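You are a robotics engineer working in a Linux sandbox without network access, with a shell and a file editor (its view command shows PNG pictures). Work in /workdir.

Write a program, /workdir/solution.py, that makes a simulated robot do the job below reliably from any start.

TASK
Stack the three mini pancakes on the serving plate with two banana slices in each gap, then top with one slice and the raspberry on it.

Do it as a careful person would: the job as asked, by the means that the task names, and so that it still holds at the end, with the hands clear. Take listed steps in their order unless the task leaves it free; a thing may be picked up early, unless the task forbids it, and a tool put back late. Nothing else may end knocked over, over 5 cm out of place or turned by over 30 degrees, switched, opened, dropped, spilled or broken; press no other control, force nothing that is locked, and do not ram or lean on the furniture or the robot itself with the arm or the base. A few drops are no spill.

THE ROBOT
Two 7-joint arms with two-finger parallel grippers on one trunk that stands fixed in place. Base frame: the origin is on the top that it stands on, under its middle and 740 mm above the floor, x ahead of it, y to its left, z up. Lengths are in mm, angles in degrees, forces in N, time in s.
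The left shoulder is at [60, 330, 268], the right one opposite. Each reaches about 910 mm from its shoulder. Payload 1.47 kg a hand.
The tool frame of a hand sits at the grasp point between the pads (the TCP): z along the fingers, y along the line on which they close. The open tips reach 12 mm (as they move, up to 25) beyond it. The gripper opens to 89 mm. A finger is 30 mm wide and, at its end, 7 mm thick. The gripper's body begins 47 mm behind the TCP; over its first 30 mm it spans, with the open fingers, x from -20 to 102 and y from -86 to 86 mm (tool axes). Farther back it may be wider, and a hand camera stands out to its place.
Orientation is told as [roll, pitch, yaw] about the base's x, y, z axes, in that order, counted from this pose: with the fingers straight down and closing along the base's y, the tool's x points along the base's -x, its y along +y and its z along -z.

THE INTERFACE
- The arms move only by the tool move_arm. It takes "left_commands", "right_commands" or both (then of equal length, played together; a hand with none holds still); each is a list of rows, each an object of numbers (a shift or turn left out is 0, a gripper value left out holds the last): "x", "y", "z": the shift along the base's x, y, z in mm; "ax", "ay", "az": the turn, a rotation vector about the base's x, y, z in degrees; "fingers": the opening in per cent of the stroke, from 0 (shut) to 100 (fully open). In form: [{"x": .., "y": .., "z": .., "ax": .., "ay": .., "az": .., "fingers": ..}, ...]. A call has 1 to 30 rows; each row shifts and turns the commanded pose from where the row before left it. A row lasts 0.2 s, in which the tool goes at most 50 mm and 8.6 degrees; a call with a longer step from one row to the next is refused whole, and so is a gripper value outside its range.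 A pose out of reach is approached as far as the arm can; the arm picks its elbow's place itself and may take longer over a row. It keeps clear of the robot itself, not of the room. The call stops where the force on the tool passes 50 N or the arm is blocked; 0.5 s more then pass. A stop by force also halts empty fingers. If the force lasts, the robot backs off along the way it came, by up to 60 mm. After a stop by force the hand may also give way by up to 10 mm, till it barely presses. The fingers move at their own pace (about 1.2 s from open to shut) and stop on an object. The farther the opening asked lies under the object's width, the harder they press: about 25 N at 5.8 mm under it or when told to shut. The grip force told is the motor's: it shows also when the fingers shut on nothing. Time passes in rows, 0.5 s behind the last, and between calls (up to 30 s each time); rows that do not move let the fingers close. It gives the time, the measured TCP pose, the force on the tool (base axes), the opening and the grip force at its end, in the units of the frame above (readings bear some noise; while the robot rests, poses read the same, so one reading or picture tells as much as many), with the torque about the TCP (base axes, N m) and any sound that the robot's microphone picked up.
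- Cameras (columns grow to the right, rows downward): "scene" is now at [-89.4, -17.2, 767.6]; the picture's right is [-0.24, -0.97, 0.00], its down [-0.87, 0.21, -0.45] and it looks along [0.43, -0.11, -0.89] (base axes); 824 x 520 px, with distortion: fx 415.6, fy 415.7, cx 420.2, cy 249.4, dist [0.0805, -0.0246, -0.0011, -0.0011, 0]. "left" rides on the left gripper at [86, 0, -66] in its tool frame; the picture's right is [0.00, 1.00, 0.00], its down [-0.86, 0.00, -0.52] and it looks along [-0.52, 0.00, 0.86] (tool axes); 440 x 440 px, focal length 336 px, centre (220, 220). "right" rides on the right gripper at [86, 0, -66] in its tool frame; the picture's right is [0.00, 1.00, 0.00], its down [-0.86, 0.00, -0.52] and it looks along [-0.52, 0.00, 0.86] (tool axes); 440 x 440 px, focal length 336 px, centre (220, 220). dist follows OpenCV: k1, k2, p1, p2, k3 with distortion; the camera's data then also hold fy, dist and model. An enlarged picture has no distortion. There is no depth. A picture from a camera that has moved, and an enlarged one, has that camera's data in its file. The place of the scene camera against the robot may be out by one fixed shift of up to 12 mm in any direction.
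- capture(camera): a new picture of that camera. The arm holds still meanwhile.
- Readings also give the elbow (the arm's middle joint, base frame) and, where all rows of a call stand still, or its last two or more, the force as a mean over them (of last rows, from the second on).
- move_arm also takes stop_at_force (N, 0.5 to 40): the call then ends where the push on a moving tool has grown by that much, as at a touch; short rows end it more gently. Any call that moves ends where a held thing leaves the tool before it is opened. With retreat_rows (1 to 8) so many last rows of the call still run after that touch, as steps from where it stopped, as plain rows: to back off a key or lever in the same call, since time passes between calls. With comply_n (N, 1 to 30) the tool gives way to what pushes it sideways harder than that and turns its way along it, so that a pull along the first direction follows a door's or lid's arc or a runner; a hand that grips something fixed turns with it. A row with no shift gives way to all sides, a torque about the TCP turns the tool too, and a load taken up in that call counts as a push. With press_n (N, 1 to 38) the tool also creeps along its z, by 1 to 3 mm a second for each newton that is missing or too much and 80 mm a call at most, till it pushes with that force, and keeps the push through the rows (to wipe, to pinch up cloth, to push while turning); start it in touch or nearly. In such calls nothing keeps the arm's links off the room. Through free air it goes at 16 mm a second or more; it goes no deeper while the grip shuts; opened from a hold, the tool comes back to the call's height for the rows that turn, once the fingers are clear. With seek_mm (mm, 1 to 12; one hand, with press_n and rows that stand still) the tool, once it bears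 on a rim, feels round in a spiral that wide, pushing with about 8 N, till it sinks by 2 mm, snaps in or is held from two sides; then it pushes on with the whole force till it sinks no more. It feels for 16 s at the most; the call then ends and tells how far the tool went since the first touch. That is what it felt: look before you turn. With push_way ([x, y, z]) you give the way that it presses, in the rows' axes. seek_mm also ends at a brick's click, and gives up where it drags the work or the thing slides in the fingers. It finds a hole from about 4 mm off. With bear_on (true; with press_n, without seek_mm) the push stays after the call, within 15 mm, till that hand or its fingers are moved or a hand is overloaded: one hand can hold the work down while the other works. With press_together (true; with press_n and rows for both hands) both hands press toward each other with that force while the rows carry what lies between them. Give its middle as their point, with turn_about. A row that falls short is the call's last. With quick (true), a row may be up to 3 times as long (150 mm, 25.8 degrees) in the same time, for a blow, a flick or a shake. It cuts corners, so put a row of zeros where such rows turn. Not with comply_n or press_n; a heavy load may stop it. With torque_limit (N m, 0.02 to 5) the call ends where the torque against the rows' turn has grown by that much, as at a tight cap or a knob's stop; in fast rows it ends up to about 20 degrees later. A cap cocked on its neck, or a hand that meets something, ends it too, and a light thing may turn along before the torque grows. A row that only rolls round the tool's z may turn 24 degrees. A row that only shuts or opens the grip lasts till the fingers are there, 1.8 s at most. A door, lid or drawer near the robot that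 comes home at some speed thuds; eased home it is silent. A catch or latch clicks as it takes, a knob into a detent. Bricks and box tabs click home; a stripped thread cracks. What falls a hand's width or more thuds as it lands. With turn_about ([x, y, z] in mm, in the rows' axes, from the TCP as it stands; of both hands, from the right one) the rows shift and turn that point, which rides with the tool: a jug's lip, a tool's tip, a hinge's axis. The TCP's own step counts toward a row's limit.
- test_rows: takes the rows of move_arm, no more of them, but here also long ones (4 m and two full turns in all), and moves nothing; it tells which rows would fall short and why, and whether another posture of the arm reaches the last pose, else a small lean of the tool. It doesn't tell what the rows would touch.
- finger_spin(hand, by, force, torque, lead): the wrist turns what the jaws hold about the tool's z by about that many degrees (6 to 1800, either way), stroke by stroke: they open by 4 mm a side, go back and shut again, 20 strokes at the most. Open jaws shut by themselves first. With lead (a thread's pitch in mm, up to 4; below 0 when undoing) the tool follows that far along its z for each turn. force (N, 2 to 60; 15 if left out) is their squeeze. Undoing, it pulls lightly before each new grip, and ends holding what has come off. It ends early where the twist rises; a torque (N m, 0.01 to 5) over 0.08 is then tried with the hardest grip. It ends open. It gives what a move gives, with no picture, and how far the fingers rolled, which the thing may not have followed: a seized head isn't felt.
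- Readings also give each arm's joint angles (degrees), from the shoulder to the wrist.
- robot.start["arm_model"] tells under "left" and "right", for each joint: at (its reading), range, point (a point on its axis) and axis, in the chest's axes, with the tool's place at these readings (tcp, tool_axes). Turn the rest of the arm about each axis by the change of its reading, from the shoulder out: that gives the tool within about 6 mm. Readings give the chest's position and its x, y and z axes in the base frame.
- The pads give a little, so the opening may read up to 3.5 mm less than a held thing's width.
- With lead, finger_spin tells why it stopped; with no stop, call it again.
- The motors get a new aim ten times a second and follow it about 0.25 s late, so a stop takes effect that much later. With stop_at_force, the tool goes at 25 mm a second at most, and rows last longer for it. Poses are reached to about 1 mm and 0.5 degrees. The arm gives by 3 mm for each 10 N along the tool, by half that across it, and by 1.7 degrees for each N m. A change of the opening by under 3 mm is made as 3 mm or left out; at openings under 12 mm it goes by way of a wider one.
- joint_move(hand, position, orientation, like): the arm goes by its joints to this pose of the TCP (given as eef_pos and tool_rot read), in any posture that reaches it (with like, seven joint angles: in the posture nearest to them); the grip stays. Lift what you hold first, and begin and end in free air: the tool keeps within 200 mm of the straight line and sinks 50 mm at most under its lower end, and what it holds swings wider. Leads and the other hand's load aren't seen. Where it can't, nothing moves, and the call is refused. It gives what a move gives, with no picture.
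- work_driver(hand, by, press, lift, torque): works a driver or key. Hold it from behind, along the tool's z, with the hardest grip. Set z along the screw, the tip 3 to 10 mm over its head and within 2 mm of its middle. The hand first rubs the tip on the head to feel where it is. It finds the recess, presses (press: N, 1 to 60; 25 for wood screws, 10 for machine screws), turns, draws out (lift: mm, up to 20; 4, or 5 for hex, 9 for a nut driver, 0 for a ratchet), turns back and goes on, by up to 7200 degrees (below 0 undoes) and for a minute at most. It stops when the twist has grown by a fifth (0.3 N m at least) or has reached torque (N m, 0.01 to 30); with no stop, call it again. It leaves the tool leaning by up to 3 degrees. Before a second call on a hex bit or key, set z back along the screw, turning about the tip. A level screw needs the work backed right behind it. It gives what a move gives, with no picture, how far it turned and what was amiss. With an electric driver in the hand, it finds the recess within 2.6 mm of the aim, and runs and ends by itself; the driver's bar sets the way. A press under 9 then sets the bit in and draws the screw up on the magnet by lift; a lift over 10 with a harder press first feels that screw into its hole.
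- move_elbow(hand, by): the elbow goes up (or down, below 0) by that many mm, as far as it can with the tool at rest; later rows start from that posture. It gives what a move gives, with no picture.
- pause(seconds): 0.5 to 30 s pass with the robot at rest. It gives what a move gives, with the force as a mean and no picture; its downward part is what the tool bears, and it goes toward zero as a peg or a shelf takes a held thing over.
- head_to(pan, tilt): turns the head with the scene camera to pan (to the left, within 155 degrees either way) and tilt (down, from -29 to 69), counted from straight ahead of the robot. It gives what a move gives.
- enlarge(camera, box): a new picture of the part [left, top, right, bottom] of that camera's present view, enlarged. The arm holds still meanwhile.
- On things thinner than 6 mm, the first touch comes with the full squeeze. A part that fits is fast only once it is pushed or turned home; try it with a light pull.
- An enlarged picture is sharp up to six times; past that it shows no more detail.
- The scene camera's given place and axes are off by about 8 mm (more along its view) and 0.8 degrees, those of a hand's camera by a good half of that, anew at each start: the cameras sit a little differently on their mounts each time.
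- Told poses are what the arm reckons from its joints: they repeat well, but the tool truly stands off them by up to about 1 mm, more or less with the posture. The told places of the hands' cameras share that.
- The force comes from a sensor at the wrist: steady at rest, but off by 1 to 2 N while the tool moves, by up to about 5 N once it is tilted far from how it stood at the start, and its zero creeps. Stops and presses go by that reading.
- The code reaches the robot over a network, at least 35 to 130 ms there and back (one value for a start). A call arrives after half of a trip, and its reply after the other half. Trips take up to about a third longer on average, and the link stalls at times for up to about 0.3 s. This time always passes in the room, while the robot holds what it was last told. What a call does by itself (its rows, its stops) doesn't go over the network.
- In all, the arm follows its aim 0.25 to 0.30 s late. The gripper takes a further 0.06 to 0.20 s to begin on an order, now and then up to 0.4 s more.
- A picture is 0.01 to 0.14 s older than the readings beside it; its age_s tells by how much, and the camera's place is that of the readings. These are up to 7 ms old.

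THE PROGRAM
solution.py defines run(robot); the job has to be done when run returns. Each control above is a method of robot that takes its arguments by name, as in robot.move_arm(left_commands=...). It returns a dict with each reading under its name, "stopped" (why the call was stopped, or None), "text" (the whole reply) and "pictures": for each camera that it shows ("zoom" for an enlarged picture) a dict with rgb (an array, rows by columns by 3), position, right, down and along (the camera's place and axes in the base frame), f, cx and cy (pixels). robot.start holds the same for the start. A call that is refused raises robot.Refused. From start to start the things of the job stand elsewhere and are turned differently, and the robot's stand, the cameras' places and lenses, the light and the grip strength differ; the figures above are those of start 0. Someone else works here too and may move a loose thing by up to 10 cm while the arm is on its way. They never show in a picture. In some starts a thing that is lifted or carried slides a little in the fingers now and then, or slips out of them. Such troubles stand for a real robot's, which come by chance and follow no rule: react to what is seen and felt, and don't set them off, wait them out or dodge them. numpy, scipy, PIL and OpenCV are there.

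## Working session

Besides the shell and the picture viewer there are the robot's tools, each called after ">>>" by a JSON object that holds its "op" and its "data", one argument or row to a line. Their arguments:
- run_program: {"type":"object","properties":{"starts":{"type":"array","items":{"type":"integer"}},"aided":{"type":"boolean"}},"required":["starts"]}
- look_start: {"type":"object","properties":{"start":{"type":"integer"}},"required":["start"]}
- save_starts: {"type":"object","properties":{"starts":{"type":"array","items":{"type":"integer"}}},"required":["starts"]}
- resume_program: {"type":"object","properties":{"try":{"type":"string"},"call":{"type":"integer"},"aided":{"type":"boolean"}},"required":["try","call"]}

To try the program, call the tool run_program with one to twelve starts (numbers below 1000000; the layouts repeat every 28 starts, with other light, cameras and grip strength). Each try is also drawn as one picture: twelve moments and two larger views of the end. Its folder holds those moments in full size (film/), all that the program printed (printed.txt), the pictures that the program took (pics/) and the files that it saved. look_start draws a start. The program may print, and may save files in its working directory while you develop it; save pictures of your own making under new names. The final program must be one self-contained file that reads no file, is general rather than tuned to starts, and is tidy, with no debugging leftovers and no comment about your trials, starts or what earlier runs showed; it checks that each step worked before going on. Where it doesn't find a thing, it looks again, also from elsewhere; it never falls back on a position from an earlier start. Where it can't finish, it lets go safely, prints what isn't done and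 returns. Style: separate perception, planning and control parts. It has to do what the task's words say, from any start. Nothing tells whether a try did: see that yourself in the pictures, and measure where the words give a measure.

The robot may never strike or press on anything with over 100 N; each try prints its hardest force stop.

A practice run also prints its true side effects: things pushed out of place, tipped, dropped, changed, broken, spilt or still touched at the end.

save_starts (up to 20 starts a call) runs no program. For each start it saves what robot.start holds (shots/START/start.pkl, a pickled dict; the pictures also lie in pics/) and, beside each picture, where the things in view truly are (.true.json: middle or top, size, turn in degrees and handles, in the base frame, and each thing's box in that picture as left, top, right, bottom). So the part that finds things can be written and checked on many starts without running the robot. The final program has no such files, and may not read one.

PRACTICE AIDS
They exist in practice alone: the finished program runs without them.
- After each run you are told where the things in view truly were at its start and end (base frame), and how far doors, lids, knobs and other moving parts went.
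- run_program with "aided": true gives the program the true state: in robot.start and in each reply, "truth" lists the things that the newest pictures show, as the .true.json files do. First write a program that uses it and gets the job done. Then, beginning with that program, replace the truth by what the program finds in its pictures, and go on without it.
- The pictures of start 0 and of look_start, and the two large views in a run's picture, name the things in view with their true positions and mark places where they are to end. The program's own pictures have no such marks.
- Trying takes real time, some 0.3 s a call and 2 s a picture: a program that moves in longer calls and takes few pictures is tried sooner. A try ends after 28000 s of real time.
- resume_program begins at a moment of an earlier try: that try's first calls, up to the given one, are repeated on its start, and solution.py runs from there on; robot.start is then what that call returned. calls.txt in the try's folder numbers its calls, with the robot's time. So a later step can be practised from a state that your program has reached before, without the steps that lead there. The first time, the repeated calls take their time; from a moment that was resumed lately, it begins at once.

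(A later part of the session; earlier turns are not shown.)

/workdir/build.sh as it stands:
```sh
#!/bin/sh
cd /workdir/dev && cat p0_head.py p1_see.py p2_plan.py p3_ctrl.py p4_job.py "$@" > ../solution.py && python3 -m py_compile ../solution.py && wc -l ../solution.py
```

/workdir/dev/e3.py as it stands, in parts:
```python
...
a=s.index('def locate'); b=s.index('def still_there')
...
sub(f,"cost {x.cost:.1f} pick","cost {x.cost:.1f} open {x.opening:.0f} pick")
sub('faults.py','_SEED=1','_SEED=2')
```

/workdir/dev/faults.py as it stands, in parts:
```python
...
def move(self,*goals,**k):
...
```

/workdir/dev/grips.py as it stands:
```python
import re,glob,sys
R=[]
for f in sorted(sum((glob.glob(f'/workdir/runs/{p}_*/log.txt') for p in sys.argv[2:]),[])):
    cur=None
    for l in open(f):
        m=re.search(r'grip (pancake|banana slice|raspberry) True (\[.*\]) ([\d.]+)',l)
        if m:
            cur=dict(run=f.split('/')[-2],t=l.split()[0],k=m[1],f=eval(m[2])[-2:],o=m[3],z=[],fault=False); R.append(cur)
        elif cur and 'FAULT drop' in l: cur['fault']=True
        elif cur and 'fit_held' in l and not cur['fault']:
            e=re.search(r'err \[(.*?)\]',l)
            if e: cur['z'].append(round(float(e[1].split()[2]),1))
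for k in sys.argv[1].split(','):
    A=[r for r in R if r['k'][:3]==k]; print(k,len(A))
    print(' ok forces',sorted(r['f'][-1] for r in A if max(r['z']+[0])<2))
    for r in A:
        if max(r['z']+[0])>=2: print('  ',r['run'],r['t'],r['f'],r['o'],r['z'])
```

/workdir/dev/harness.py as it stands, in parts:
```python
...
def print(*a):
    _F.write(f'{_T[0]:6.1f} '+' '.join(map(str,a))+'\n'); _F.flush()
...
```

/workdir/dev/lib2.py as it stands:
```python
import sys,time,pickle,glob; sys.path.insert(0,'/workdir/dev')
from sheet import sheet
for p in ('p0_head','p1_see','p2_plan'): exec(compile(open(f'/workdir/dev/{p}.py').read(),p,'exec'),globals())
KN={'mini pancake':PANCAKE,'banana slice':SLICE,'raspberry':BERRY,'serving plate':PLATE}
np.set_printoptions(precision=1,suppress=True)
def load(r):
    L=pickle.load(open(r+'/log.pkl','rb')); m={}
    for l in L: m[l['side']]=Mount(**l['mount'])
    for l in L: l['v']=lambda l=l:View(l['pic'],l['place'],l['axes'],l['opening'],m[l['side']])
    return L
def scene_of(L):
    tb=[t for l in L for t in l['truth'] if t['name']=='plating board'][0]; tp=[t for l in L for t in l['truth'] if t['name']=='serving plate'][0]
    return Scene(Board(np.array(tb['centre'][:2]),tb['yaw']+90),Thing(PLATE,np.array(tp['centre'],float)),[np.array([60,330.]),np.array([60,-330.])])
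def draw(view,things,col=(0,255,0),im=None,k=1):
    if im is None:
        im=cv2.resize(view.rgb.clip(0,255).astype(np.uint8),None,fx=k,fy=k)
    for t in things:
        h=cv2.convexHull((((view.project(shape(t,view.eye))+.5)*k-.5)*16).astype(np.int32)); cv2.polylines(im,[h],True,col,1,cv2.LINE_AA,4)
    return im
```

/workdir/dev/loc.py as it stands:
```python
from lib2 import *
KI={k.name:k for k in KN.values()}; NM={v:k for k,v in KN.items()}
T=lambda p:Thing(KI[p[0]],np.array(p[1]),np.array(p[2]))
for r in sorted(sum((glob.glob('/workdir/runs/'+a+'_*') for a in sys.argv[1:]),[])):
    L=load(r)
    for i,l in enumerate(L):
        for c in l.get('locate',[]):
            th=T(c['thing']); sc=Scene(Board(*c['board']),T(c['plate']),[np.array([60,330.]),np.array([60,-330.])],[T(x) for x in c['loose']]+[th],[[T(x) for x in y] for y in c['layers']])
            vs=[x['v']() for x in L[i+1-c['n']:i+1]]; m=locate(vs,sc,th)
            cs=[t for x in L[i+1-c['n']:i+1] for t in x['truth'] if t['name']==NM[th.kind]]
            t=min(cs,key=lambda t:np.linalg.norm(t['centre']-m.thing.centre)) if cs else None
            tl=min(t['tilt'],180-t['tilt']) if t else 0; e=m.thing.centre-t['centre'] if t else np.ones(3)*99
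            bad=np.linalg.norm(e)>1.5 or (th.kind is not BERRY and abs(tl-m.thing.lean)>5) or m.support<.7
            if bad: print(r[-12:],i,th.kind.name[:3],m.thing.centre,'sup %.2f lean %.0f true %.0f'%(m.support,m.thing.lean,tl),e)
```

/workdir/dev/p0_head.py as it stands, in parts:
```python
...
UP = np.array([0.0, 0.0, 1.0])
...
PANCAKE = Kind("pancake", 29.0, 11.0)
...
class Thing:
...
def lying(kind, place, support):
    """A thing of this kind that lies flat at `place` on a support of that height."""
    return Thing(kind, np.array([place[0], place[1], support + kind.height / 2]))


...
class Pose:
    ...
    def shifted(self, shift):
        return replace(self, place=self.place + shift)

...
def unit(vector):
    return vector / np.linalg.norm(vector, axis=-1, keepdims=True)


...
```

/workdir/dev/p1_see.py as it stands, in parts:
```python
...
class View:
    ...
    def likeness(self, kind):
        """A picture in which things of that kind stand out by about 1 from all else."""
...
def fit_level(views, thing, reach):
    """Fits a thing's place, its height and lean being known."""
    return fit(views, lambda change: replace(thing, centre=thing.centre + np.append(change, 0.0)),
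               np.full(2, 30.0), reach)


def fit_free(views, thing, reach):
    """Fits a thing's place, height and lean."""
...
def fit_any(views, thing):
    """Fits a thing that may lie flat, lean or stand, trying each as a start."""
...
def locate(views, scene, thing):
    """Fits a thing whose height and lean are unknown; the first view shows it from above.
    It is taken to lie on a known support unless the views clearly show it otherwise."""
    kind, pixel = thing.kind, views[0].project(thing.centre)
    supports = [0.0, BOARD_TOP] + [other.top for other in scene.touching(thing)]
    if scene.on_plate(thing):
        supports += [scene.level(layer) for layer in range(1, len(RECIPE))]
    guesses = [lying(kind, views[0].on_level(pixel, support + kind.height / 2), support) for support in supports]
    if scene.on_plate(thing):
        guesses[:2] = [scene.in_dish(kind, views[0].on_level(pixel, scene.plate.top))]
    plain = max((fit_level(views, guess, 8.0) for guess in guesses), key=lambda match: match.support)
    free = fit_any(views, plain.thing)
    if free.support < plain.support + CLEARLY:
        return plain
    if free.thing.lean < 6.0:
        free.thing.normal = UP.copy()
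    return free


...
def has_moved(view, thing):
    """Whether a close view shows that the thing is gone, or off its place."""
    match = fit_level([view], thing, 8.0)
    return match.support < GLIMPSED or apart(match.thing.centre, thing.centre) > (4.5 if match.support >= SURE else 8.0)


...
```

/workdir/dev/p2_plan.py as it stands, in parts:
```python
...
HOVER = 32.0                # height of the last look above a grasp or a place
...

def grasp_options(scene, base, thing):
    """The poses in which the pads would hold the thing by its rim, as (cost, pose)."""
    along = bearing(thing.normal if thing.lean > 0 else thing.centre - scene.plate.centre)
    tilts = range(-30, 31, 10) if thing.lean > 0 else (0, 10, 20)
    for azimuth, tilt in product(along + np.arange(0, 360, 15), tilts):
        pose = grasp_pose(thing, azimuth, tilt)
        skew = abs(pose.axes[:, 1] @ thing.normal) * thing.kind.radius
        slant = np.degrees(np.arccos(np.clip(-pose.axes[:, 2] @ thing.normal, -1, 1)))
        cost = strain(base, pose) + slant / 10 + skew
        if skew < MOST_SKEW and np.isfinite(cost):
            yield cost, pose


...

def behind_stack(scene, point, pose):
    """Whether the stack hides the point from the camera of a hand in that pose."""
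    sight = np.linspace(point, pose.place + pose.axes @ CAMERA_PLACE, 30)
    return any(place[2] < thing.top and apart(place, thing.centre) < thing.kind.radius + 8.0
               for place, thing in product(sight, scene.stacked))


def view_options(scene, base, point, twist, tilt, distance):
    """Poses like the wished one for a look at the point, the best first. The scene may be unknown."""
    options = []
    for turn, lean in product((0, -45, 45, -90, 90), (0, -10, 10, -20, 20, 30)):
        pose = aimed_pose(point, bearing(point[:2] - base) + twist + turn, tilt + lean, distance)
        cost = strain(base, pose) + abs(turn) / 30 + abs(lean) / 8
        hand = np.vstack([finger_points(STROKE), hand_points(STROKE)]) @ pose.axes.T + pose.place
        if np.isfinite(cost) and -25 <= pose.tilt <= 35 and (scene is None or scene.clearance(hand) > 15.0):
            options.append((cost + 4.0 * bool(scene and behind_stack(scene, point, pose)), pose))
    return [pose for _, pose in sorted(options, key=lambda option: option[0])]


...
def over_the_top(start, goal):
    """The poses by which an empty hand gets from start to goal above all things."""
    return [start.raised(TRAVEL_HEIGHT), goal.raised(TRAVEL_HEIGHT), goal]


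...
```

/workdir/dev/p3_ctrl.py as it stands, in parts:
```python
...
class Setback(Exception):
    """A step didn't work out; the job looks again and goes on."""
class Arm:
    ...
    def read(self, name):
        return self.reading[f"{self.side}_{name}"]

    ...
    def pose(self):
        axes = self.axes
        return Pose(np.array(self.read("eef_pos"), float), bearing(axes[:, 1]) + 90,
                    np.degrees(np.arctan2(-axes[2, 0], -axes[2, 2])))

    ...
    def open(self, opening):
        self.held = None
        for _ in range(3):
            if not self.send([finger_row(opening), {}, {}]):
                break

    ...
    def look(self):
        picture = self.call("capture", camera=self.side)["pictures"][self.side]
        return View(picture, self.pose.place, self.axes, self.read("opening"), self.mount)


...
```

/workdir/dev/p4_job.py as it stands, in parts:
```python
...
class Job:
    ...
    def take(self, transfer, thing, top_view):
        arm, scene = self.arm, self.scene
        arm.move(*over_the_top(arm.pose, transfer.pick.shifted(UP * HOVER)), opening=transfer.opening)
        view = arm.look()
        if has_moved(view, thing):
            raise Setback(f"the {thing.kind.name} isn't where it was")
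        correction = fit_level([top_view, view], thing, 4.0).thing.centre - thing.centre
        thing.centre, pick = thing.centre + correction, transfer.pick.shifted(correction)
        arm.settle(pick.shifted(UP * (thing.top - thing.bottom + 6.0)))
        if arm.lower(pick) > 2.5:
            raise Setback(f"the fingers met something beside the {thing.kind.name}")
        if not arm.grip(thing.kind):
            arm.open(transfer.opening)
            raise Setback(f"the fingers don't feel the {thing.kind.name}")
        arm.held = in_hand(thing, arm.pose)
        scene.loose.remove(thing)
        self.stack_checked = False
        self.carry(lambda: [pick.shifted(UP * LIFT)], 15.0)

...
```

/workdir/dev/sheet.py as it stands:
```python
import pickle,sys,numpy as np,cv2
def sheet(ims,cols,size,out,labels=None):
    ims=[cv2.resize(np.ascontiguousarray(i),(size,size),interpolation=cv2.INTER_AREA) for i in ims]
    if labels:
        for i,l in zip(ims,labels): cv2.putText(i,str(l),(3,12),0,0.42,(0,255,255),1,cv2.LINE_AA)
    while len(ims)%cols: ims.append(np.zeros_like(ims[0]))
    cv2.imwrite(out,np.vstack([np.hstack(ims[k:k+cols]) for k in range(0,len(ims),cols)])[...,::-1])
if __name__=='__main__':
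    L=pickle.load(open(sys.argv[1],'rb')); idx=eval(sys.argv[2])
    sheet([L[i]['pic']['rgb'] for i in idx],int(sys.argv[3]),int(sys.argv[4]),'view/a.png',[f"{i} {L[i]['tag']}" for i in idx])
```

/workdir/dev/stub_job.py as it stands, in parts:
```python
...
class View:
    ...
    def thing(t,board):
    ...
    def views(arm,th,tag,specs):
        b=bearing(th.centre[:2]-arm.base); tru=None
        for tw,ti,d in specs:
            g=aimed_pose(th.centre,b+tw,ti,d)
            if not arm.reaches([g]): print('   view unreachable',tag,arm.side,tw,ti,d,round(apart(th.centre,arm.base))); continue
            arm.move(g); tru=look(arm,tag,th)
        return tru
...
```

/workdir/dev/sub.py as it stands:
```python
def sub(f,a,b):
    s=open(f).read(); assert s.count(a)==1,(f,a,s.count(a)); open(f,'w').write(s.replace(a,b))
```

View /workdir/view/a.png

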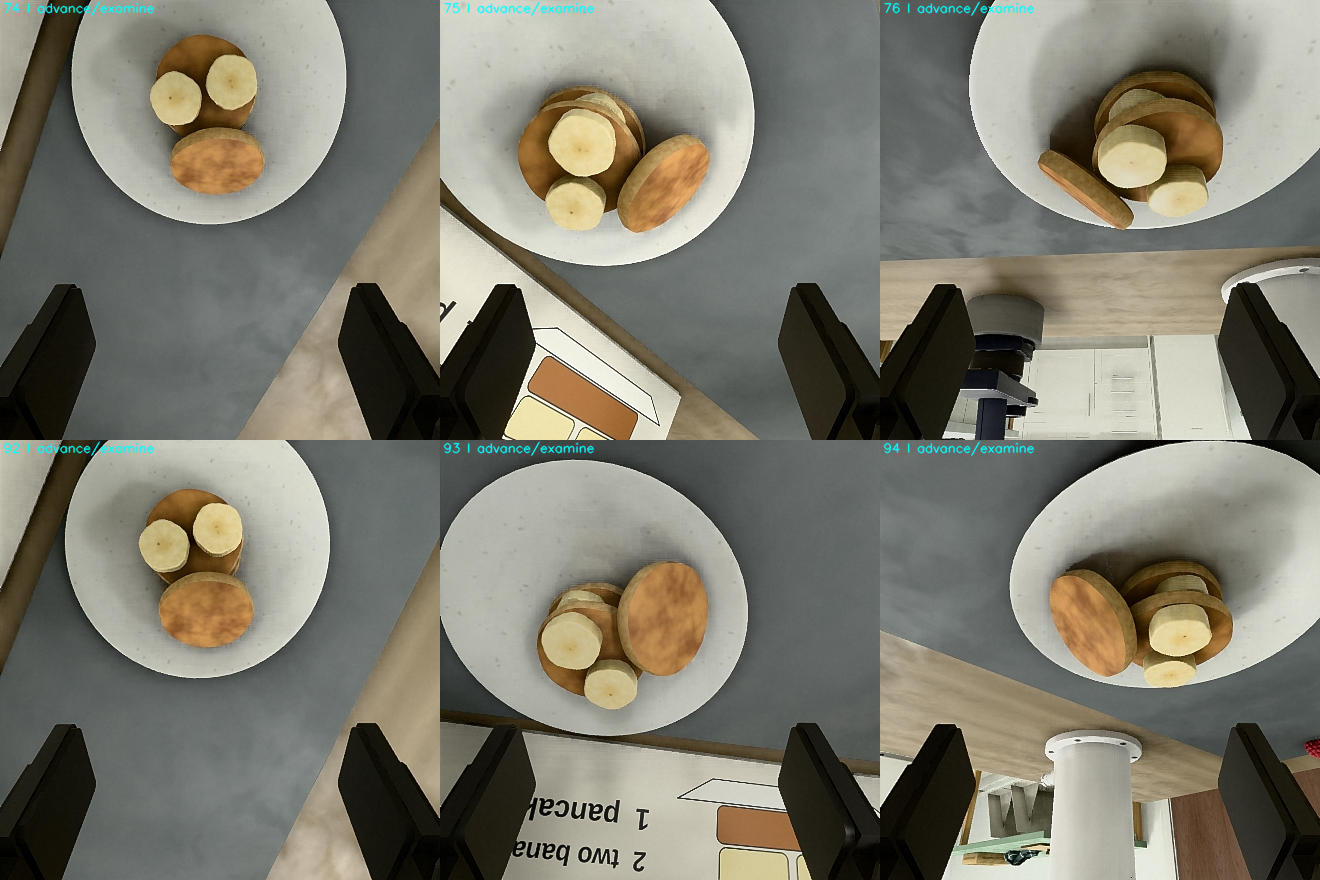

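```bash
cd /workdir/dev && cat > dbg.py <<'EOF'
from lib2 import *
L=load('/workdir/runs/026_start2')
vs=[L[i]['v']() for i in (92,93,94)]
m=fit_any(vs,Thing(PANCAKE,np.array([289,-136,42.]),unit(np.array([-.4,.6,.68])))); print(m)
ims=[]
for i in (74,75,76):
    v=L[i]['v'](); print(i,fit_level([v],m.thing,3.0), [t['centre'] for t in L[i]['truth'] if t['tilt']>20])
    ims.append(draw(v,[m.thing],im=cv2.cvtColor((v.likeness(PANCAKE)*255).astype(np.uint8),cv2.COLOR_GRAY2RGB),col=(255,0,0)))
vs=[L[i]['v']() for i in (74,75,76)]
print(fit_free(vs,m.thing,12.0)); print(fit_any(vs[:1],lying(PANCAKE,[289,-138],20)))
sheet(ims,3,440,'/workdir/view/a.png')
EOF
python3 dbg.py
```

```text
Match(thing=Thing(kind=Kind(name='pancake', radius=29.0, height=11.0, roughness=1.6), centre=array([ 288.9, -136.1,   42.1]), normal=array([-0.4,  0.6,  0.7])), support=0.9583333333333334)
74 Match(thing=Thing(kind=Kind(name='pancake', radius=29.0, height=11.0, roughness=1.6), centre=array([ 289.4, -135.8,   42.1]), normal=array([-0.4,  0.6,  0.7])), support=0.9791666666666666) [[289.0, -135.0, 42.0]]
75 Match(thing=Thing(kind=Kind(name='pancake', radius=29.0, height=11.0, roughness=1.6), centre=array([ 289.9, -136. ,   42.1]), normal=array([-0.4,  0.6,  0.7])), support=0.875) [[289.0, -135.0, 42.0]]
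76 Match(thing=Thing(kind=Kind(name='pancake', radius=29.0, height=11.0, roughness=1.6), centre=array([ 287.9, -136. ,   42.1]), normal=array([-0.4,  0.6,  0.7])), support=0.9583333333333334) [[289.0, -135.0, 42.0]]
Match(thing=Thing(kind=Kind(name='pancake', radius=29.0, height=11.0, roughness=1.6), centre=array([ 289.5, -136.2,   43.2]), normal=array([-0.4,  0.6,  0.7])), support=0.9236111111111112)
Match(thing=Thing(kind=Kind(name='pancake', radius=29.0, height=11.0, roughness=1.6), centre=array([ 289.4, -136. ,   42.7]), normal=array([-0.4,  0.7,  0.7])), support=1.0)
```

View /workdir/view/a.png

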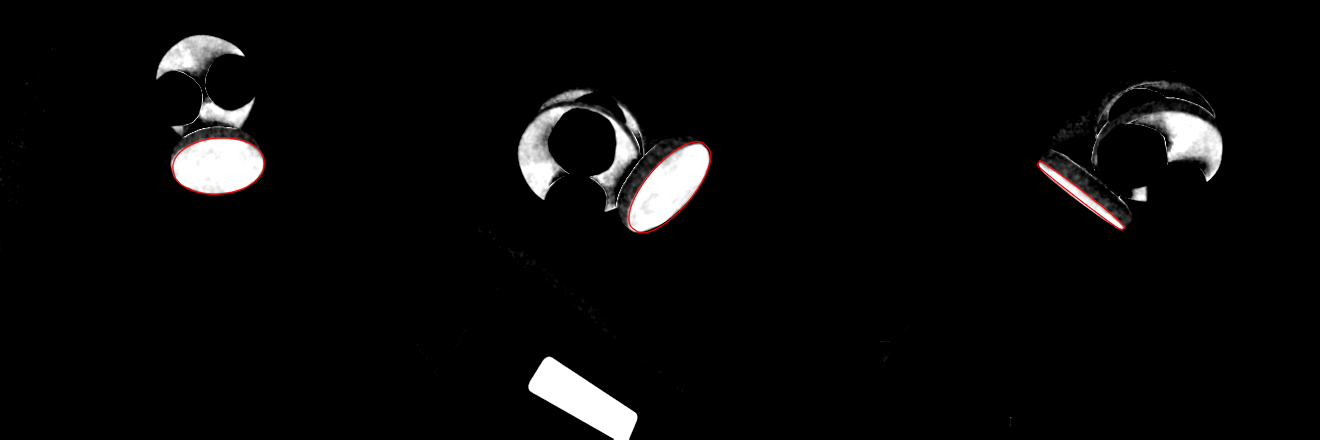

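```bash
cd /workdir/dev && cat > e6.py <<'EOF'
from sub import sub
f='p1_see.py'
sub(f,'''    free = fit_any(views, plain.thing)
''','''    free = max((fit_any(views, start) for start in (plain.thing, fit_any(views[:1], guesses[0]).thing)),
               key=lambda match: match.support)
''')
f='p2_plan.py'
s=open(f).read()
a=s.index('def behind_stack'); b=s.index('def view_options'); blk=s[a:b]; s=s[:a]+s[b:]
a=s.index('def grasp_options'); s=s[:a]+blk+s[a:]
open(f,'w').write(s)
sub(f,'''            yield cost, pose
''','''            yield cost + 3.0 * behind_stack(scene, thing.centre, pose.shifted(UP * HOVER)), pose
''')
f='p4_job.py'
sub(f,'''        arm, scene = self.arm, self.scene
        arm.move(*over_the_top(arm.pose, transfer.pick.shifted(UP * HOVER)), opening=transfer.opening)
        view = arm.look()
        if has_moved(view, thing):
            raise Setback(f"the {thing.kind.name} isn't where it was")
        correction = fit_level([top_view, view], thing, 4.0).thing.centre - thing.centre
        thing.centre, pick = thing.centre + correction, transfer.pick.shifted(correction)
''','''        arm, scene, pick = self.arm, self.scene, transfer.pick
        arm.move(*over_the_top(arm.pose, pick.shifted(UP * HOVER)), opening=transfer.opening)
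        if not behind_stack(scene, thing.centre, arm.pose):
            view = arm.look()
            if has_moved(view, thing):
                raise Setback(f"the {thing.kind.name} isn't where it was")
            correction = fit_level([top_view, view], thing, 4.0).thing.centre - thing.centre
            thing.centre, pick = thing.centre + correction, pick.shifted(correction)
''')
sub('faults.py','_SEED=2','_SEED=2')
EOF
python3 e6.py && time python3 loc.py 026; cd ..; ./build.sh harness.py faults.py
```

```text
s/026_start2 76 pan [ 289.5 -136.2   43.1] sup 0.91 lean 49 true 47 [ 0.5 -1.2  1.1]
s/026_start2 85 pan [ 289.  -136.3   42.9] sup 0.98 lean 49 true 47 [ 0.  -1.3  0.9]
s/026_start7 105 pan [ 310.1 -180.7   24.5] sup 0.40 lean 0 true 0 [ 0.1  0.3 -0.5]
1659 ../solution.py
real	1m38.487s
user	1m37.810s
sys	0m0.808s
```

>>> {"op": "run_program", "data": {
  "starts": [27,12,31,45,58,77,90,103],
  "aided": true
}}

```text
start 27: the program ran to its end; ended at 1187 s after 958 calls; force stops 0; side effects: none; picture: runs/027_start27/film.png
truly, at the start (base frame, mm): mini pancake middle [191.0, 56.0, 20.0], turned -21.0 degrees; mini pancake middle [226.0, 157.0, 20.0], turned -79.0 degrees; mini pancake middle [346.0, 186.0, 20.0], turned -3.0 degrees; banana slice middle [262.0, -413.0, 19.0], turned -172.0 degrees; banana slice middle [316.0, -437.0, 19.0], turned 86.0 degrees; banana slice middle [220.0, -519.0, 19.0], turned 155.0 degrees; banana slice middle [318.0, -385.0, 19.0], turned -24.0 degrees; raspberry middle [337.0, -520.0, 23.0], turned 139.0 degrees; serving plate middle [325.0, -139.0, 21.0], turned -93.0 degrees; recipe card middle [531.0, -54.0, 133.0], turned -90.0 degrees; plating board middle [270.0, -100.0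, 7.0], turned -90.0 degrees
truly, at the end (base frame, mm): mini pancake middle [325.0, -139.0, 45.0], turned -32.0 degrees; mini pancake middle [325.0, -139.0, 25.0], turned -98.0 degrees; mini pancake middle [326.0, -140.0, 66.0], turned -34.0 degrees; banana slice middle [313.0, -149.0, 56.0], turned 143.0 degrees; banana slice middle [325.0, -139.0, 77.0], turned -123.0 degrees; raspberry middle [325.0, -139.0, 91.0], turned -157.0 degrees; serving plate middle [325.0, -139.0, 21.0], turned -93.0 degrees

start 12: the program ran to its end; ended at 965 s after 811 calls; force stops 0; side effects: none; picture: runs/027_start12/film.png
truly, at the start (base frame, mm): mini pancake middle [381.0, 533.0, 20.0], turned -37.0 degrees; mini pancake middle [309.0, 404.0, 20.0], turned -103.0 degrees; mini pancake middle [271.0, 568.0, 20.0], turned 159.0 degrees; banana slice middle [262.0, -80.0, 19.0], turned 166.0 degrees; banana slice middle [399.0, -207.0, 19.0], turned 10.0 degrees; banana slice middle [344.0, -112.0, 19.0], turned -50.0 degrees; banana slice middle [244.0, -221.0, 19.0], turned 81.0 degrees; banana slice middle [335.0, -282.0, 13.0], turned -67.0 degrees; raspberry middle [403.0, -262.0, 23.0], turned -138.0 degrees; serving plate middle [301.0, 238.0, 21.0], turned 61.0 degrees; recipe card middle [575.0, 211.0, 133.0], turned -90.0 degrees; plating board middle [321.0, 156.0, 7.0], turned -90.0 degrees
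truly, at the end (base frame, mm): mini pancake middle [303.0, 240.0, 45.0], turned -87.0 degrees; mini pancake middle [302.0, 238.0, 25.0], turned -137.0 degrees; mini pancake middle [303.0, 239.0, 66.0], turned 88.0 degrees; banana slice middle [297.0, 224.0, 35.0], turned 68.0 degrees; banana slice middle [295.0, 225.0, 56.0], turned 109.0 degrees; banana slice middle [304.0, 240.0, 77.0], turned -91.0 degrees; raspberry middle [302.0, 239.0, 91.0], turned -128.0 degrees; serving plate middle [301.0, 238.0, 21.0], turned 61.0 degrees

start 31: the program ran to its end; ended at 733 s after 664 calls; force stops 0; side effects: none; picture: runs/027_start31/film.png
truly, at the start (base frame, mm): mini pancake middle [209.0, 42.0, 20.0], turned -3.0 degrees; mini pancake middle [337.0, 249.0, 20.0], turned -76.0 degrees; mini pancake middle [216.0, 233.0, 20.0], turned -132.0 degrees; banana slice middle [358.0, -329.0, 19.0], turned 110.0 degrees; banana slice middle [248.0, -540.0, 13.0], turned 66.0 degrees; banana slice middle [328.0, -524.0, 19.0], turned -135.0 degrees; banana slice middle [356.0, -387.0, 19.0], turned 93.0 degrees; raspberry middle [266.0, -438.0, 23.0], turned -47.0 degrees; serving plate middle [240.0, -140.0, 21.0], turned -123.0 degrees; recipe card middle [522.0, -139.0, 133.0], turned -92.0 degrees; plating board middle [282.0, -102.0, 7.0], turned -90.0 degrees
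truly, at the end (base frame, mm): mini pancake middle [240.0, -139.0, 25.0], turned -26.0 degrees; mini pancake middle [240.0, -137.0, 66.0], turned -130.0 degrees; mini pancake middle [240.0, -138.0, 45.0], turned -129.0 degrees; banana slice middle [240.0, -137.0, 77.0], turned -97.0 degrees; banana slice middle [230.0, -150.0, 56.0], turned -57.0 degrees; banana slice middle [229.0, -150.0, 35.0], turned -69.0 degrees; raspberry middle [240.0, -137.0, 91.0], turned 25.0 degrees; serving plate middle [240.0, -140.0, 21.0], turned -123.0 degrees

start 45: the program ran to its end; ended at 938 s after 851 calls; force stops 0; side effects: none; picture: runs/027_start45/film.png
truly, at the start (base frame, mm): mini pancake middle [216.0, -3.0, 20.0], turned -38.0 degrees; mini pancake middle [189.0, 134.0, 20.0], turned 55.0 degrees; mini pancake middle [231.0, 333.0, 20.0], turned -163.0 degrees; banana slice middle [346.0, -499.0, 19.0], turned -178.0 degrees; banana slice middle [235.0, -485.0, 19.0], turned -61.0 degrees; banana slice middle [304.0, -451.0, 19.0], turned -128.0 degrees; banana slice middle [321.0, -325.0, 19.0], turned 44.0 degrees; raspberry middle [373.0, -401.0, 23.0], turned 100.0 degrees; serving plate middle [249.0, -184.0, 21.0], turned 5.0 degrees; recipe card middle [528.0, -38.0, 133.0], turned -90.0 degrees; plating board middle [269.0, -91.0, 7.0], turned -88.0 degrees
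truly, at the end (base frame, mm): mini pancake middle [249.0, -183.0, 25.0], turned -70.0 degrees; mini pancake middle [249.0, -183.0, 45.0], turned 99.0 degrees; mini pancake middle [248.0, -183.0, 66.0], turned -176.0 degrees; banana slice middle [248.0, -183.0, 77.0], turned 63.0 degrees; raspberry middle [249.0, -184.0, 91.0], turned -162.0 degrees; serving plate middle [249.0, -184.0, 21.0], turned 5.0 degrees

start 58: the program ran to its end; ended at 1021 s after 843 calls; force stops 0; side effects: none; picture: runs/027_start58/film.png
truly, at the start (base frame, mm): mini pancake middle [219.0, 58.0, 20.0], turned 151.0 degrees; mini pancake middle [317.0, 180.0, 20.0], turned -120.0 degrees; mini pancake middle [257.0, 313.0, 20.0], turned 81.0 degrees; banana slice middle [212.0, -362.0, 19.0], turned 116.0 degrees; banana slice middle [370.0, -341.0, 19.0], turned 175.0 degrees; banana slice middle [363.0, -499.0, 19.0], turned 58.0 degrees; banana slice middle [284.0, -538.0, 12.0], turned -28.0 degrees; banana slice middle [220.0, -462.0, 19.0], turned -65.0 degrees; raspberry middle [271.0, -484.0, 23.0], turned 77.0 degrees; serving plate middle [312.0, -171.0, 21.0], turned 11.0 degrees; recipe card middle [528.0, -95.0, 133.0], turned -91.0 degrees; plating board middle [286.0, -98.0, 7.0], turned -90.0 degrees
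truly, at the end (base frame, mm): mini pancake middle [312.0, -171.0, 25.0], turned 50.0 degrees; mini pancake middle [312.0, -171.0, 45.0], turned -152.0 degrees; mini pancake middle [312.0, -172.0, 66.0], turned 29.0 degrees; banana slice middle [298.0, -180.0, 35.0], turned 161.0 degrees; banana slice middle [298.0, -179.0, 56.0], turned 126.0 degrees; banana slice middle [311.0, -173.0, 77.0], turned 82.0 degrees; raspberry middle [309.0, -173.0, 91.0], turned 146.0 degrees; serving plate middle [312.0, -171.0, 21.0], turned 11.0 degrees

start 77: the program ran to its end; ended at 940 s after 793 calls; force stops 0; side effects: none; picture: runs/027_start77/film.png
truly, at the start (base frame, mm): mini pancake middle [274.0, 167.0, 20.0], turned -29.0 degrees; mini pancake middle [342.0, 268.0, 20.0], turned 164.0 degrees; mini pancake middle [432.0, 135.0, 20.0], turned 121.0 degrees; banana slice middle [437.0, -471.0, 19.0], turned 122.0 degrees; banana slice middle [367.0, -392.0, 19.0], turned 157.0 degrees; banana slice middle [383.0, -549.0, 19.0], turned 12.0 degrees; banana slice middle [260.0, -496.0, 19.0], turned -33.0 degrees; banana slice middle [268.0, -556.0, 19.0], turned -73.0 degrees; raspberry middle [434.0, -424.0, 23.0], turned 76.0 degrees; serving plate middle [339.0, -135.0, 21.0], turned 115.0 degrees; recipe card middle [576.0, -136.0, 133.0], turned -90.0 degrees; plating board middle [333.0, -132.0, 7.0], turned -90.0 degrees
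truly, at the end (base frame, mm): mini pancake middle [340.0, -135.0, 45.0], turned -56.0 degrees; mini pancake middle [341.0, -133.0, 66.0], turned 120.0 degrees; mini pancake middle [340.0, -135.0, 25.0], turned 110.0 degrees; banana slice middle [355.0, -125.0, 56.0], turned 169.0 degrees; banana slice middle [352.0, -127.0, 35.0], turned -159.0 degrees; banana slice middle [329.0, -142.0, 56.0], turned -145.0 degrees; banana slice middle [328.0, -145.0, 35.0], turned 60.0 degrees; banana slice middle [341.0, -133.0, 77.0], turned 19.0 degrees; raspberry middle [341.0, -133.0, 91.0], turned 168.0 degrees; serving plate middle [339.0, -135.0, 21.0], turned 115.0 degrees

start 90: the program ran to its end; ended at 935 s after 795 calls; force stops 0; side effects: none; picture: runs/027_start90/film.png
truly, at the start (base frame, mm): mini pancake middle [189.0, 193.0, 20.0], turned -7.0 degrees; mini pancake middle [300.0, 184.0, 20.0], turned 75.0 degrees; mini pancake middle [272.0, 297.0, 20.0], turned -82.0 degrees; banana slice middle [216.0, 28.0, 19.0], turned 128.0 degrees; banana slice middle [327.0, -282.0, 19.0], turned 56.0 degrees; banana slice middle [192.0, -413.0, 19.0], turned 168.0 degrees; banana slice middle [209.0, -305.0, 19.0], turned 95.0 degrees; banana slice middle [377.0, -336.0, 19.0], turned -93.0 degrees; raspberry middle [288.0, -459.0, 23.0], turned -90.0 degrees; serving plate middle [245.0, -110.0, 21.0], turned -90.0 degrees; recipe card middle [508.0, -30.0, 133.0], turned -91.0 degrees; plating board middle [270.0, -50.0, 7.0], turned -90.0 degrees
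truly, at the end (base frame, mm): mini pancake middle [244.0, -110.0, 45.0], turned -10.0 degrees; mini pancake middle [244.0, -110.0, 25.0], turned -22.0 degrees; mini pancake middle [244.0, -111.0, 66.0], turned -168.0 degrees; banana slice middle [235.0, -122.0, 35.0], turned 110.0 degrees; banana slice middle [244.0, -111.0, 77.0], turned -88.0 degrees; banana slice middle [254.0, -99.0, 56.0], turned 140.0 degrees; banana slice middle [234.0, -123.0, 56.0], turned 16.0 degrees; raspberry middle [244.0, -111.0, 91.0], turned -18.0 degrees; serving plate middle [245.0, -110.0, 21.0], turned -90.0 degrees

start 103: the program ran to its end; ended at 912 s after 814 calls; force stops 0; side effects: none; picture: runs/027_start103/film.png
truly, at the start (base frame, mm): mini pancake middle [184.0, 183.0, 20.0], turned 125.0 degrees; mini pancake middle [340.0, 224.0, 20.0], turned -9.0 degrees; mini pancake middle [202.0, 273.0, 20.0], turned 107.0 degrees; banana slice middle [206.0, -49.0, 19.0], turned 97.0 degrees; banana slice middle [334.0, -340.0, 19.0], turned -7.0 degrees; banana slice middle [350.0, -499.0, 19.0], turned 152.0 degrees; banana slice middle [324.0, -394.0, 19.0], turned -160.0 degrees; raspberry middle [257.0, -531.0, 23.0], turned -109.0 degrees; serving plate middle [235.0, -198.0, 21.0], turned 106.0 degrees; recipe card middle [525.0, -189.0, 133.0], turned -92.0 degrees; plating board middle [274.0, -110.0, 7.0], turned -89.0 degrees
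truly, at the end (base frame, mm): mini pancake middle [235.0, -200.0, 25.0], turned -165.0 degrees; mini pancake middle [234.0, -199.0, 45.0], turned -33.0 degrees; mini pancake middle [233.0, -200.0, 66.0], turned 88.0 degrees; banana slice middle [223.0, -208.0, 56.0], turned 17.0 degrees; banana slice middle [234.0, -199.0, 77.0], turned -59.0 degrees; banana slice middle [246.0, -189.0, 56.0], turned -104.0 degrees; raspberry middle [233.0, -200.0, 91.0], turned -32.0 degrees; serving plate middle [235.0, -198.0, 21.0], turned 106.0 degrees
```

```bash
cd /workdir && ./brief.sh '027_*' | grep -v "locate.*sup 0\.[89]\|fit_held.*sup 0.00\|placed?.* 0.00" | cut -c1-140 | head -130
```

```text
== /workdir/runs/027_start103
   0.0 faults [(2, ('top', 24, 138)), (3, ('way', 54, 123)), (9, ('way', 109, 203))]
  58.4    unreachable left prepare
 179.9    FAULT drop banana slice ('top', 24, 138) [ 227.5 -203.6   99.3]
 190.3 Looking again: the banana slice isn't in the hand.
 207.2    locate img 33+3 <ban [ 244.8 -259.6   27. ] lean 13 err [-0.2  0.4 -0. ] tilt 166> sup 0.79
 230.2    fit_held img 39 sup 0.79 slide [-0.2  0.2 -0. ] pitch 9 believed err [ 0.2 -0.2 -0.6] tilt 177
 274.6    FAULT drop banana slice ('way', 54, 123) [ 253.7 -174.6   77.9]
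 285.2 Looking again: the banana slice isn't in the hand.
 650.2    FAULT drop pancake ('way', 109, 203) [213.1 -79.2  78.6]
 663.8 Looking again: the pancake isn't in the hand.
 794.5    fit_held img 114 sup 0.29 slide [-0.5 -0.3  0. ] pitch 1 believed err [-17.8 -12.4  63.1] tilt 0
 800.4 Looking again: the banana slice isn't in the hand.
 911.6 Done: the stack is complete.
== /workdir/runs/027_start12
   0.0 faults [(2, ('way', 26, 224)), (5, ('plate', 83, 175)), (6, ('top', 11, 152))]
 184.6    FAULT drop banana slice ('way', 26, 224) [273.1 238.2  78. ]
 188.8    fit_held img 30 sup 0.17 slide [-3.1 -0.   0. ] pitch 0 believed err [22.1 12.6 45.9] tilt 90
 197.8 Looking again: the banana slice isn't in the hand.
 217.5    unreachable left advance/plan
 437.2    FAULT ('plate', 83, 175)
 437.2    unreachable left advance/stack/bring
      (x3)
 442.6    still_there False img 63 stack banana slice 0.00 [1.1 2.9 0. ] err [-83.6   7.2   0. ] tilt 0
 442.6    still_there False img 63 stack banana slice 0.00 [ 9.5 -0.2  0. ] err [-71.8  34.5   0. ] tilt 0
 442.6    still_there False img 63 stack pancake 0.00 [0. 0. 0.] err [ 26.3 -44.4 -63.5] tilt 0
 445.9    follow_plate 82.93
 517.8    FAULT drop banana slice ('top', 11, 152) [299.  257.6 120.1]
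 528.4 Looking again: the banana slice isn't in the hand.
 533.5    placed? banana slice 0.95 [-9.7  3.6  0. ]
 800.7    unreachable left advance/examine
      (x2)
 851.2    follow_plate 1.72
 955.9    follow_plate 1.60
 964.8 Done: the stack is complete.
== /workdir/runs/027_start27
   0.0 faults [(1, ('top', 7, 111)), (2, ('top', 20, 247)), (8, ('top', 17, 311))]
 107.3    lower 1.8 [0.2, 0.0, -0.3]
 132.8    FAULT drop pancake ('top', 7, 111) [ 320.4 -134.    85. ]
 143.9 Looking again: the pancake isn't in the hand.
 149.2    placed? pancake 0.93 [-7.   5.5  0. ]
 282.0    FAULT drop pancake ('top', 20, 247) [ 314.1 -122.5   83.5]
 293.2 Looking again: the pancake isn't in the hand.
 298.5    placed? pancake 0.73 [-12.8  15.    0. ]
 447.0 Looking again: the pancake isn't in the hand.
 631.2    has_moved True img 82 pancake 0.00 [0. 0. 0.] err [ 16.4 -57.3  -0.5] tilt 0
 631.2 Looking again: the pancake isn't where it was.
 787.9    FAULT drop banana slice ('top', 17, 311) [ 299.4 -156.6  120.1]
 799.8 Looking again: the banana slice isn't in the hand.
 984.6 Looking again: the pancake isn't in the hand.
1186.8 Done: the stack is complete.
== /workdir/runs/027_start31
   0.0 faults [(5, ('way', 86, 348)), (8, ('plate', 57, 78)), (9, ('off', 8, 25))]
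 125.0    grip pancake True [0.07, 0.1, 0.03, 0.03, 0.43, 0.23, 0.37, ('EV', 15.0, 53.6), 0.6] 56.8
 319.6    FAULT drop banana slice ('way', 86, 348) [ 282.4 -220.6   87.5]
 330.8 Looking again: the banana slice isn't in the hand.
 459.0    FAULT ('plate', 57, 78)
 462.7    still_there False img 74 stack banana slice 0.00 [-0.1 -3.5  0. ] err [-7.5 32.8  0. ] tilt 180
 462.7    still_there False img 74 stack banana slice 0.00 [ -0.1 -10.6   0. ] err [11.9 55.5  0. ] tilt 180
 462.7    still_there False img 74 stack pancake 0.00 [0. 0. 0.] err [12.5 55.8  0.5] tilt 0
 465.4    follow_plate 56.68
 528.9    fit_held img 84 sup 0.83 slide [ 4.7 -0.4  0. ] pitch 0 believed err [-0.5  2.7  1.5] tilt 39
 533.1    fit_held img 85 sup 1.00 slide [ 4.7 -0.7  0. ] pitch 2 believed err [-2.1 -1.9 -1.1] tilt 9
 534.1    fit_held img 86 sup 1.00 slide [ 4.7 -0.7  0. ] pitch 3 believed err [-2.2 -1.2 -1.5] tilt 9
 570.4    FAULT ('off', 8, 25) banana slice
 582.9    placed? banana slice 0.98 [7.1 3.8 0. ]
 732.8 Done: the stack is complete.
== /workdir/runs/027_start45
   0.0 faults [(2, ('off', 8, 280)), (5, ('way', 89, 94)), (6, ('off', 8, 1))]
 165.0    FAULT ('off', 8, 280) banana slice
 166.2    fit_held img 29 sup 0.65 slide [-0.  -0.1 -0. ] pitch 3 believed err [-0.4 -1.3 -0.6] tilt 0
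 179.1    placed? banana slice 0.94 [ 1.5 -7.4  0. ]
 215.4    fit_held img 36 sup 0.48 slide [-1.2 -0.  -0. ] pitch 19 believed err [ 0.3 -1.4 -0.3] tilt 0
 276.3 Looking again: the banana slice isn't in the hand.
 285.7 Looking again: the banana slice is no longer there.
 327.7    has_moved True img 56 banana slice 0.00 [-0.6 -0.2  0. ] err [ -9.5 -27.2   0. ] tilt 0
 327.7 Looking again: the banana slice isn't where it was.
 413.6    FAULT drop pancake ('way', 89, 94) [216.7 -38.1  75.1]
 425.0 Looking again: the pancake isn't in the hand.
 475.9    FAULT ('off', 8, 1) pancake
 489.5    placed? pancake 0.92 [7.4 0.2 0. ]
 545.8    STOP stopped in row 12 (right hand): the force on the tool changed by as much as was asked; the set_aside/set_down/lower
 546.8    STOP stopped in row 2 (right hand): the force on the tool changed by as much as was asked; the  set_aside/set_down/lower
      (x3)
 548.9    lower 6.7 [0.1, -0.3, -0.1]
 938.4 Done: the stack is complete.
== /workdir/runs/027_start58
   0.0 faults [(1, ('way', 60, 282)), (3, ('way', 19, 140)), (9, ('off', 11, 0))]
 125.5    FAULT drop pancake ('way', 60, 282) [ 259.7 -149.8   90.2]
 137.6 Looking again: the pancake isn't in the hand.
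 336.9    FAULT drop banana slice ('way', 19, 140) [ 303.1 -198.1   81.7]
 348.4 Looking again: the banana slice isn't in the hand.
 452.8    fit_held img 61 sup 0.48 slide [-0.8  0.2 -0. ] pitch 2 believed err [ 1.2  0.2 -0.1] tilt 180
 722.7    FAULT ('off', 11, 0) pancake
 737.7    placed? pancake 0.88 [11.1 -0.8  0. ]
1020.5 Done: the stack is complete.
== /workdir/runs/027_start77
   0.0 faults [(6, ('way', 16, 354)), (7, ('off', 10, 22)), (10, ('off', 10, 288))]
  94.1    locate img 18+3 <pan [432.8 135.   19.5] lean 0 err [ 0.8 -0.  -0.5] tilt 0> sup 0.73
 138.8    fit_held img 22 sup 0.72 slide [ 4.2 -0.3  0. ] pitch 3 believed err [ 0.3 -0.5  0.7] tilt 0
 144.2    fit_held img 24 sup 0.97 slide [ 2.6 -0.3  0. ] pitch 4 believed err [ 0.2 -0.8  1.7] tilt 0
 207.0    has_moved True img 35 banana slice 0.00 [ 3.6 -9.1  0. ] err [ 47.8 -26.8   0. ] tilt 0
 207.0 Looking again: the banana slice isn't where it was.
 262.4    locate img 43+3 <pan [274.2 165.7  19.5] lean 0 err [ 0.2 -1.3 -0.5] tilt 0> sup 0.62
 293.4    fit_held img 47 sup 0.78 slide [ 2.6 -0.7  0. ] pitch 4 believed err [ 0.6 -0.5 -0.1] tilt 0
 348.8    STOP stopped in row 1 (right hand): the held thing left the tool; the commanded pose is now the advance/take/take/grip
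 352.5    grip banana slice True [0.03, 0.1, 0.03, 0.03, 0.17, ('EV', 0.0, 25.6), 0.6] 25.6
 401.2    FAULT drop banana slice ('way', 16, 354) [ 304.8 -188.    97.1]
 405.9    fit_held img 62 sup 0.04 slide [-7.2  0.  -0. ] pitch 1 believed err [-28.4 -19.7  64.1] tilt 0
 411.9 Looking again: the banana slice isn't in the hand.
 430.9    locate img 66+3 <ban [ 306.2 -167.3   24.7] lean 3 err [0.2 0.7 0.7] tilt 1> sup 0.70
 539.8    FAULT ('off', 10, 22) banana slice
 552.7    placed? banana slice 0.57 [6.4 4.9 0. ]
 596.2    fit_held img 86 sup 0.95 slide [-3. -0.  0.] pitch 19 believed err [0.  0.5 0.2] tilt 25
 680.1    locate img 98+3 <pan [343.  267.5  19.5] lean 0 err [ 1.  -0.5 -0.5] tilt 0> sup 0.69
 713.3    fit_held img 102 sup 0.65 slide [-0.2  0.   0. ] pitch 3 believed err [0.9 0.3 0.7] tilt 0
 724.3    lower 1.8 [0.1, -0.3, -0.3]
 731.9    placed? pancake 0.52 [ 0.5 -0.2  0. ]
 778.3    FAULT ('off', 10, 288) banana slice
 792.9    placed? banana slice 0.92 [ 3.3 -8.7  0. ]
 939.9 Done: the stack is complete.
== /workdir/runs/027_start90
   0.0 faults [(1, ('way', 41, 32)), (2, ('way', 110, 75)), (9, ('way', 71, 7))]
 132.2    FAULT drop pancake ('way', 41, 32) [240.4 -16.3  91.6]
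 144.0 Looking again: the pancake isn't in the hand.
 276.5    FAULT drop pancake ('way', 110, 75) [259.8 -44.1  75.2]
 288.0 Looking again: the pancake isn't in the hand.
 420.3    grip pancake True [0.07, 0.03, 0.1, 0.0, 0.23, 0.17, 0.57, ('EV', 11.5, 54.3), 0.93] 56.8
 752.6    FAULT drop pancake ('way', 71, 7) [235.9   9.7  74.9]
 765.3 Looking again: the pancake isn't in the hand.
```

```bash
cd /workdir && python3 dev/grips.py pan,ban,ras 027 | cut -c1-400; grep -h EV runs/027_*/log.txt; cat runs/027_start45/printed.txt | head; ls runs/027_start45 runs/027_start45/film
```

```text
pan 44
 ok forces [0.37, 0.47, 0.47, 0.47, 0.53, 0.57, 0.6, 0.6, 0.67, 0.67, 0.67, 0.67, 0.67, 0.67, 0.7, 0.7, 0.7, 0.73, 0.73, 0.73, 0.73, 0.73, 0.77, 0.77, 0.77, 0.77, 0.77, 0.8, 0.8, 0.8, 0.8, 0.83, 0.83, 0.9, 0.93, 1.0, 1.03, 1.07, 1.07, 1.13, 1.17, 1.3]
   027_start27 432.2 [0.53, 0.3] 57.0 [40.2]
   027_start27 976.7 [0.4, 0.43] 56.7 [39.2]
ban 68
 ok forces [0.37, 0.37, 0.37, 0.37, 0.37, 0.37, 0.4, 0.4, 0.4, 0.4, 0.43, 0.43, 0.43, 0.43, 0.43, 0.47, 0.47, 0.47, 0.47, 0.47, 0.47, 0.47, 0.5, 0.5, 0.5, 0.5, 0.5, 0.53, 0.53, 0.53, 0.57, 0.57, 0.57, 0.6, 0.6, 0.6, 0.6, 0.6, 0.6, 0.6, 0.63, 0.63, 0.63, 0.63, 0.63, 0.67, 0.73, 0.73, 0.77, 0.77, 0.8, 0.8, 0.8, 0.83, 0.83, 0.83, 0.9, 0.9, 0.9, 0.9, 0.93, 0.93, 0.97, 1.0, 1.07, 1.13]
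   027_start103 789.0 [0.1, 0.4] 26.9 [-0.4, 63.1]
   027_start45 262.1 [0.27, 0.4] 26.2 [41.4]
ras 8
 ok forces [0.47, 0.5, 0.57, 0.6, 0.7, 0.73, 0.77, 0.8]
 125.0    grip pancake True [0.07, 0.1, 0.03, 0.03, 0.43, 0.23, 0.37, ('EV', 15.0, 53.6), 0.6] 56.8
 352.5    grip banana slice True [0.03, 0.1, 0.03, 0.03, 0.17, ('EV', 0.0, 25.6), 0.6] 25.6
 420.3    grip pancake True [0.07, 0.03, 0.1, 0.0, 0.23, 0.17, 0.57, ('EV', 11.5, 54.3), 0.93] 56.8
runs/027_start45:
calls.txt
film
film.png
log.pkl
log.txt
pics
printed.txt
solution.py

runs/027_start45/film:
00_0s.png
01_41s.png
02_85s.png
03_118s.png
04_165s.png
05_234s.png
06_326s.png
07_446s.png
08_617s.png
09_720s.png
10_845s.png
11_938s.png
```

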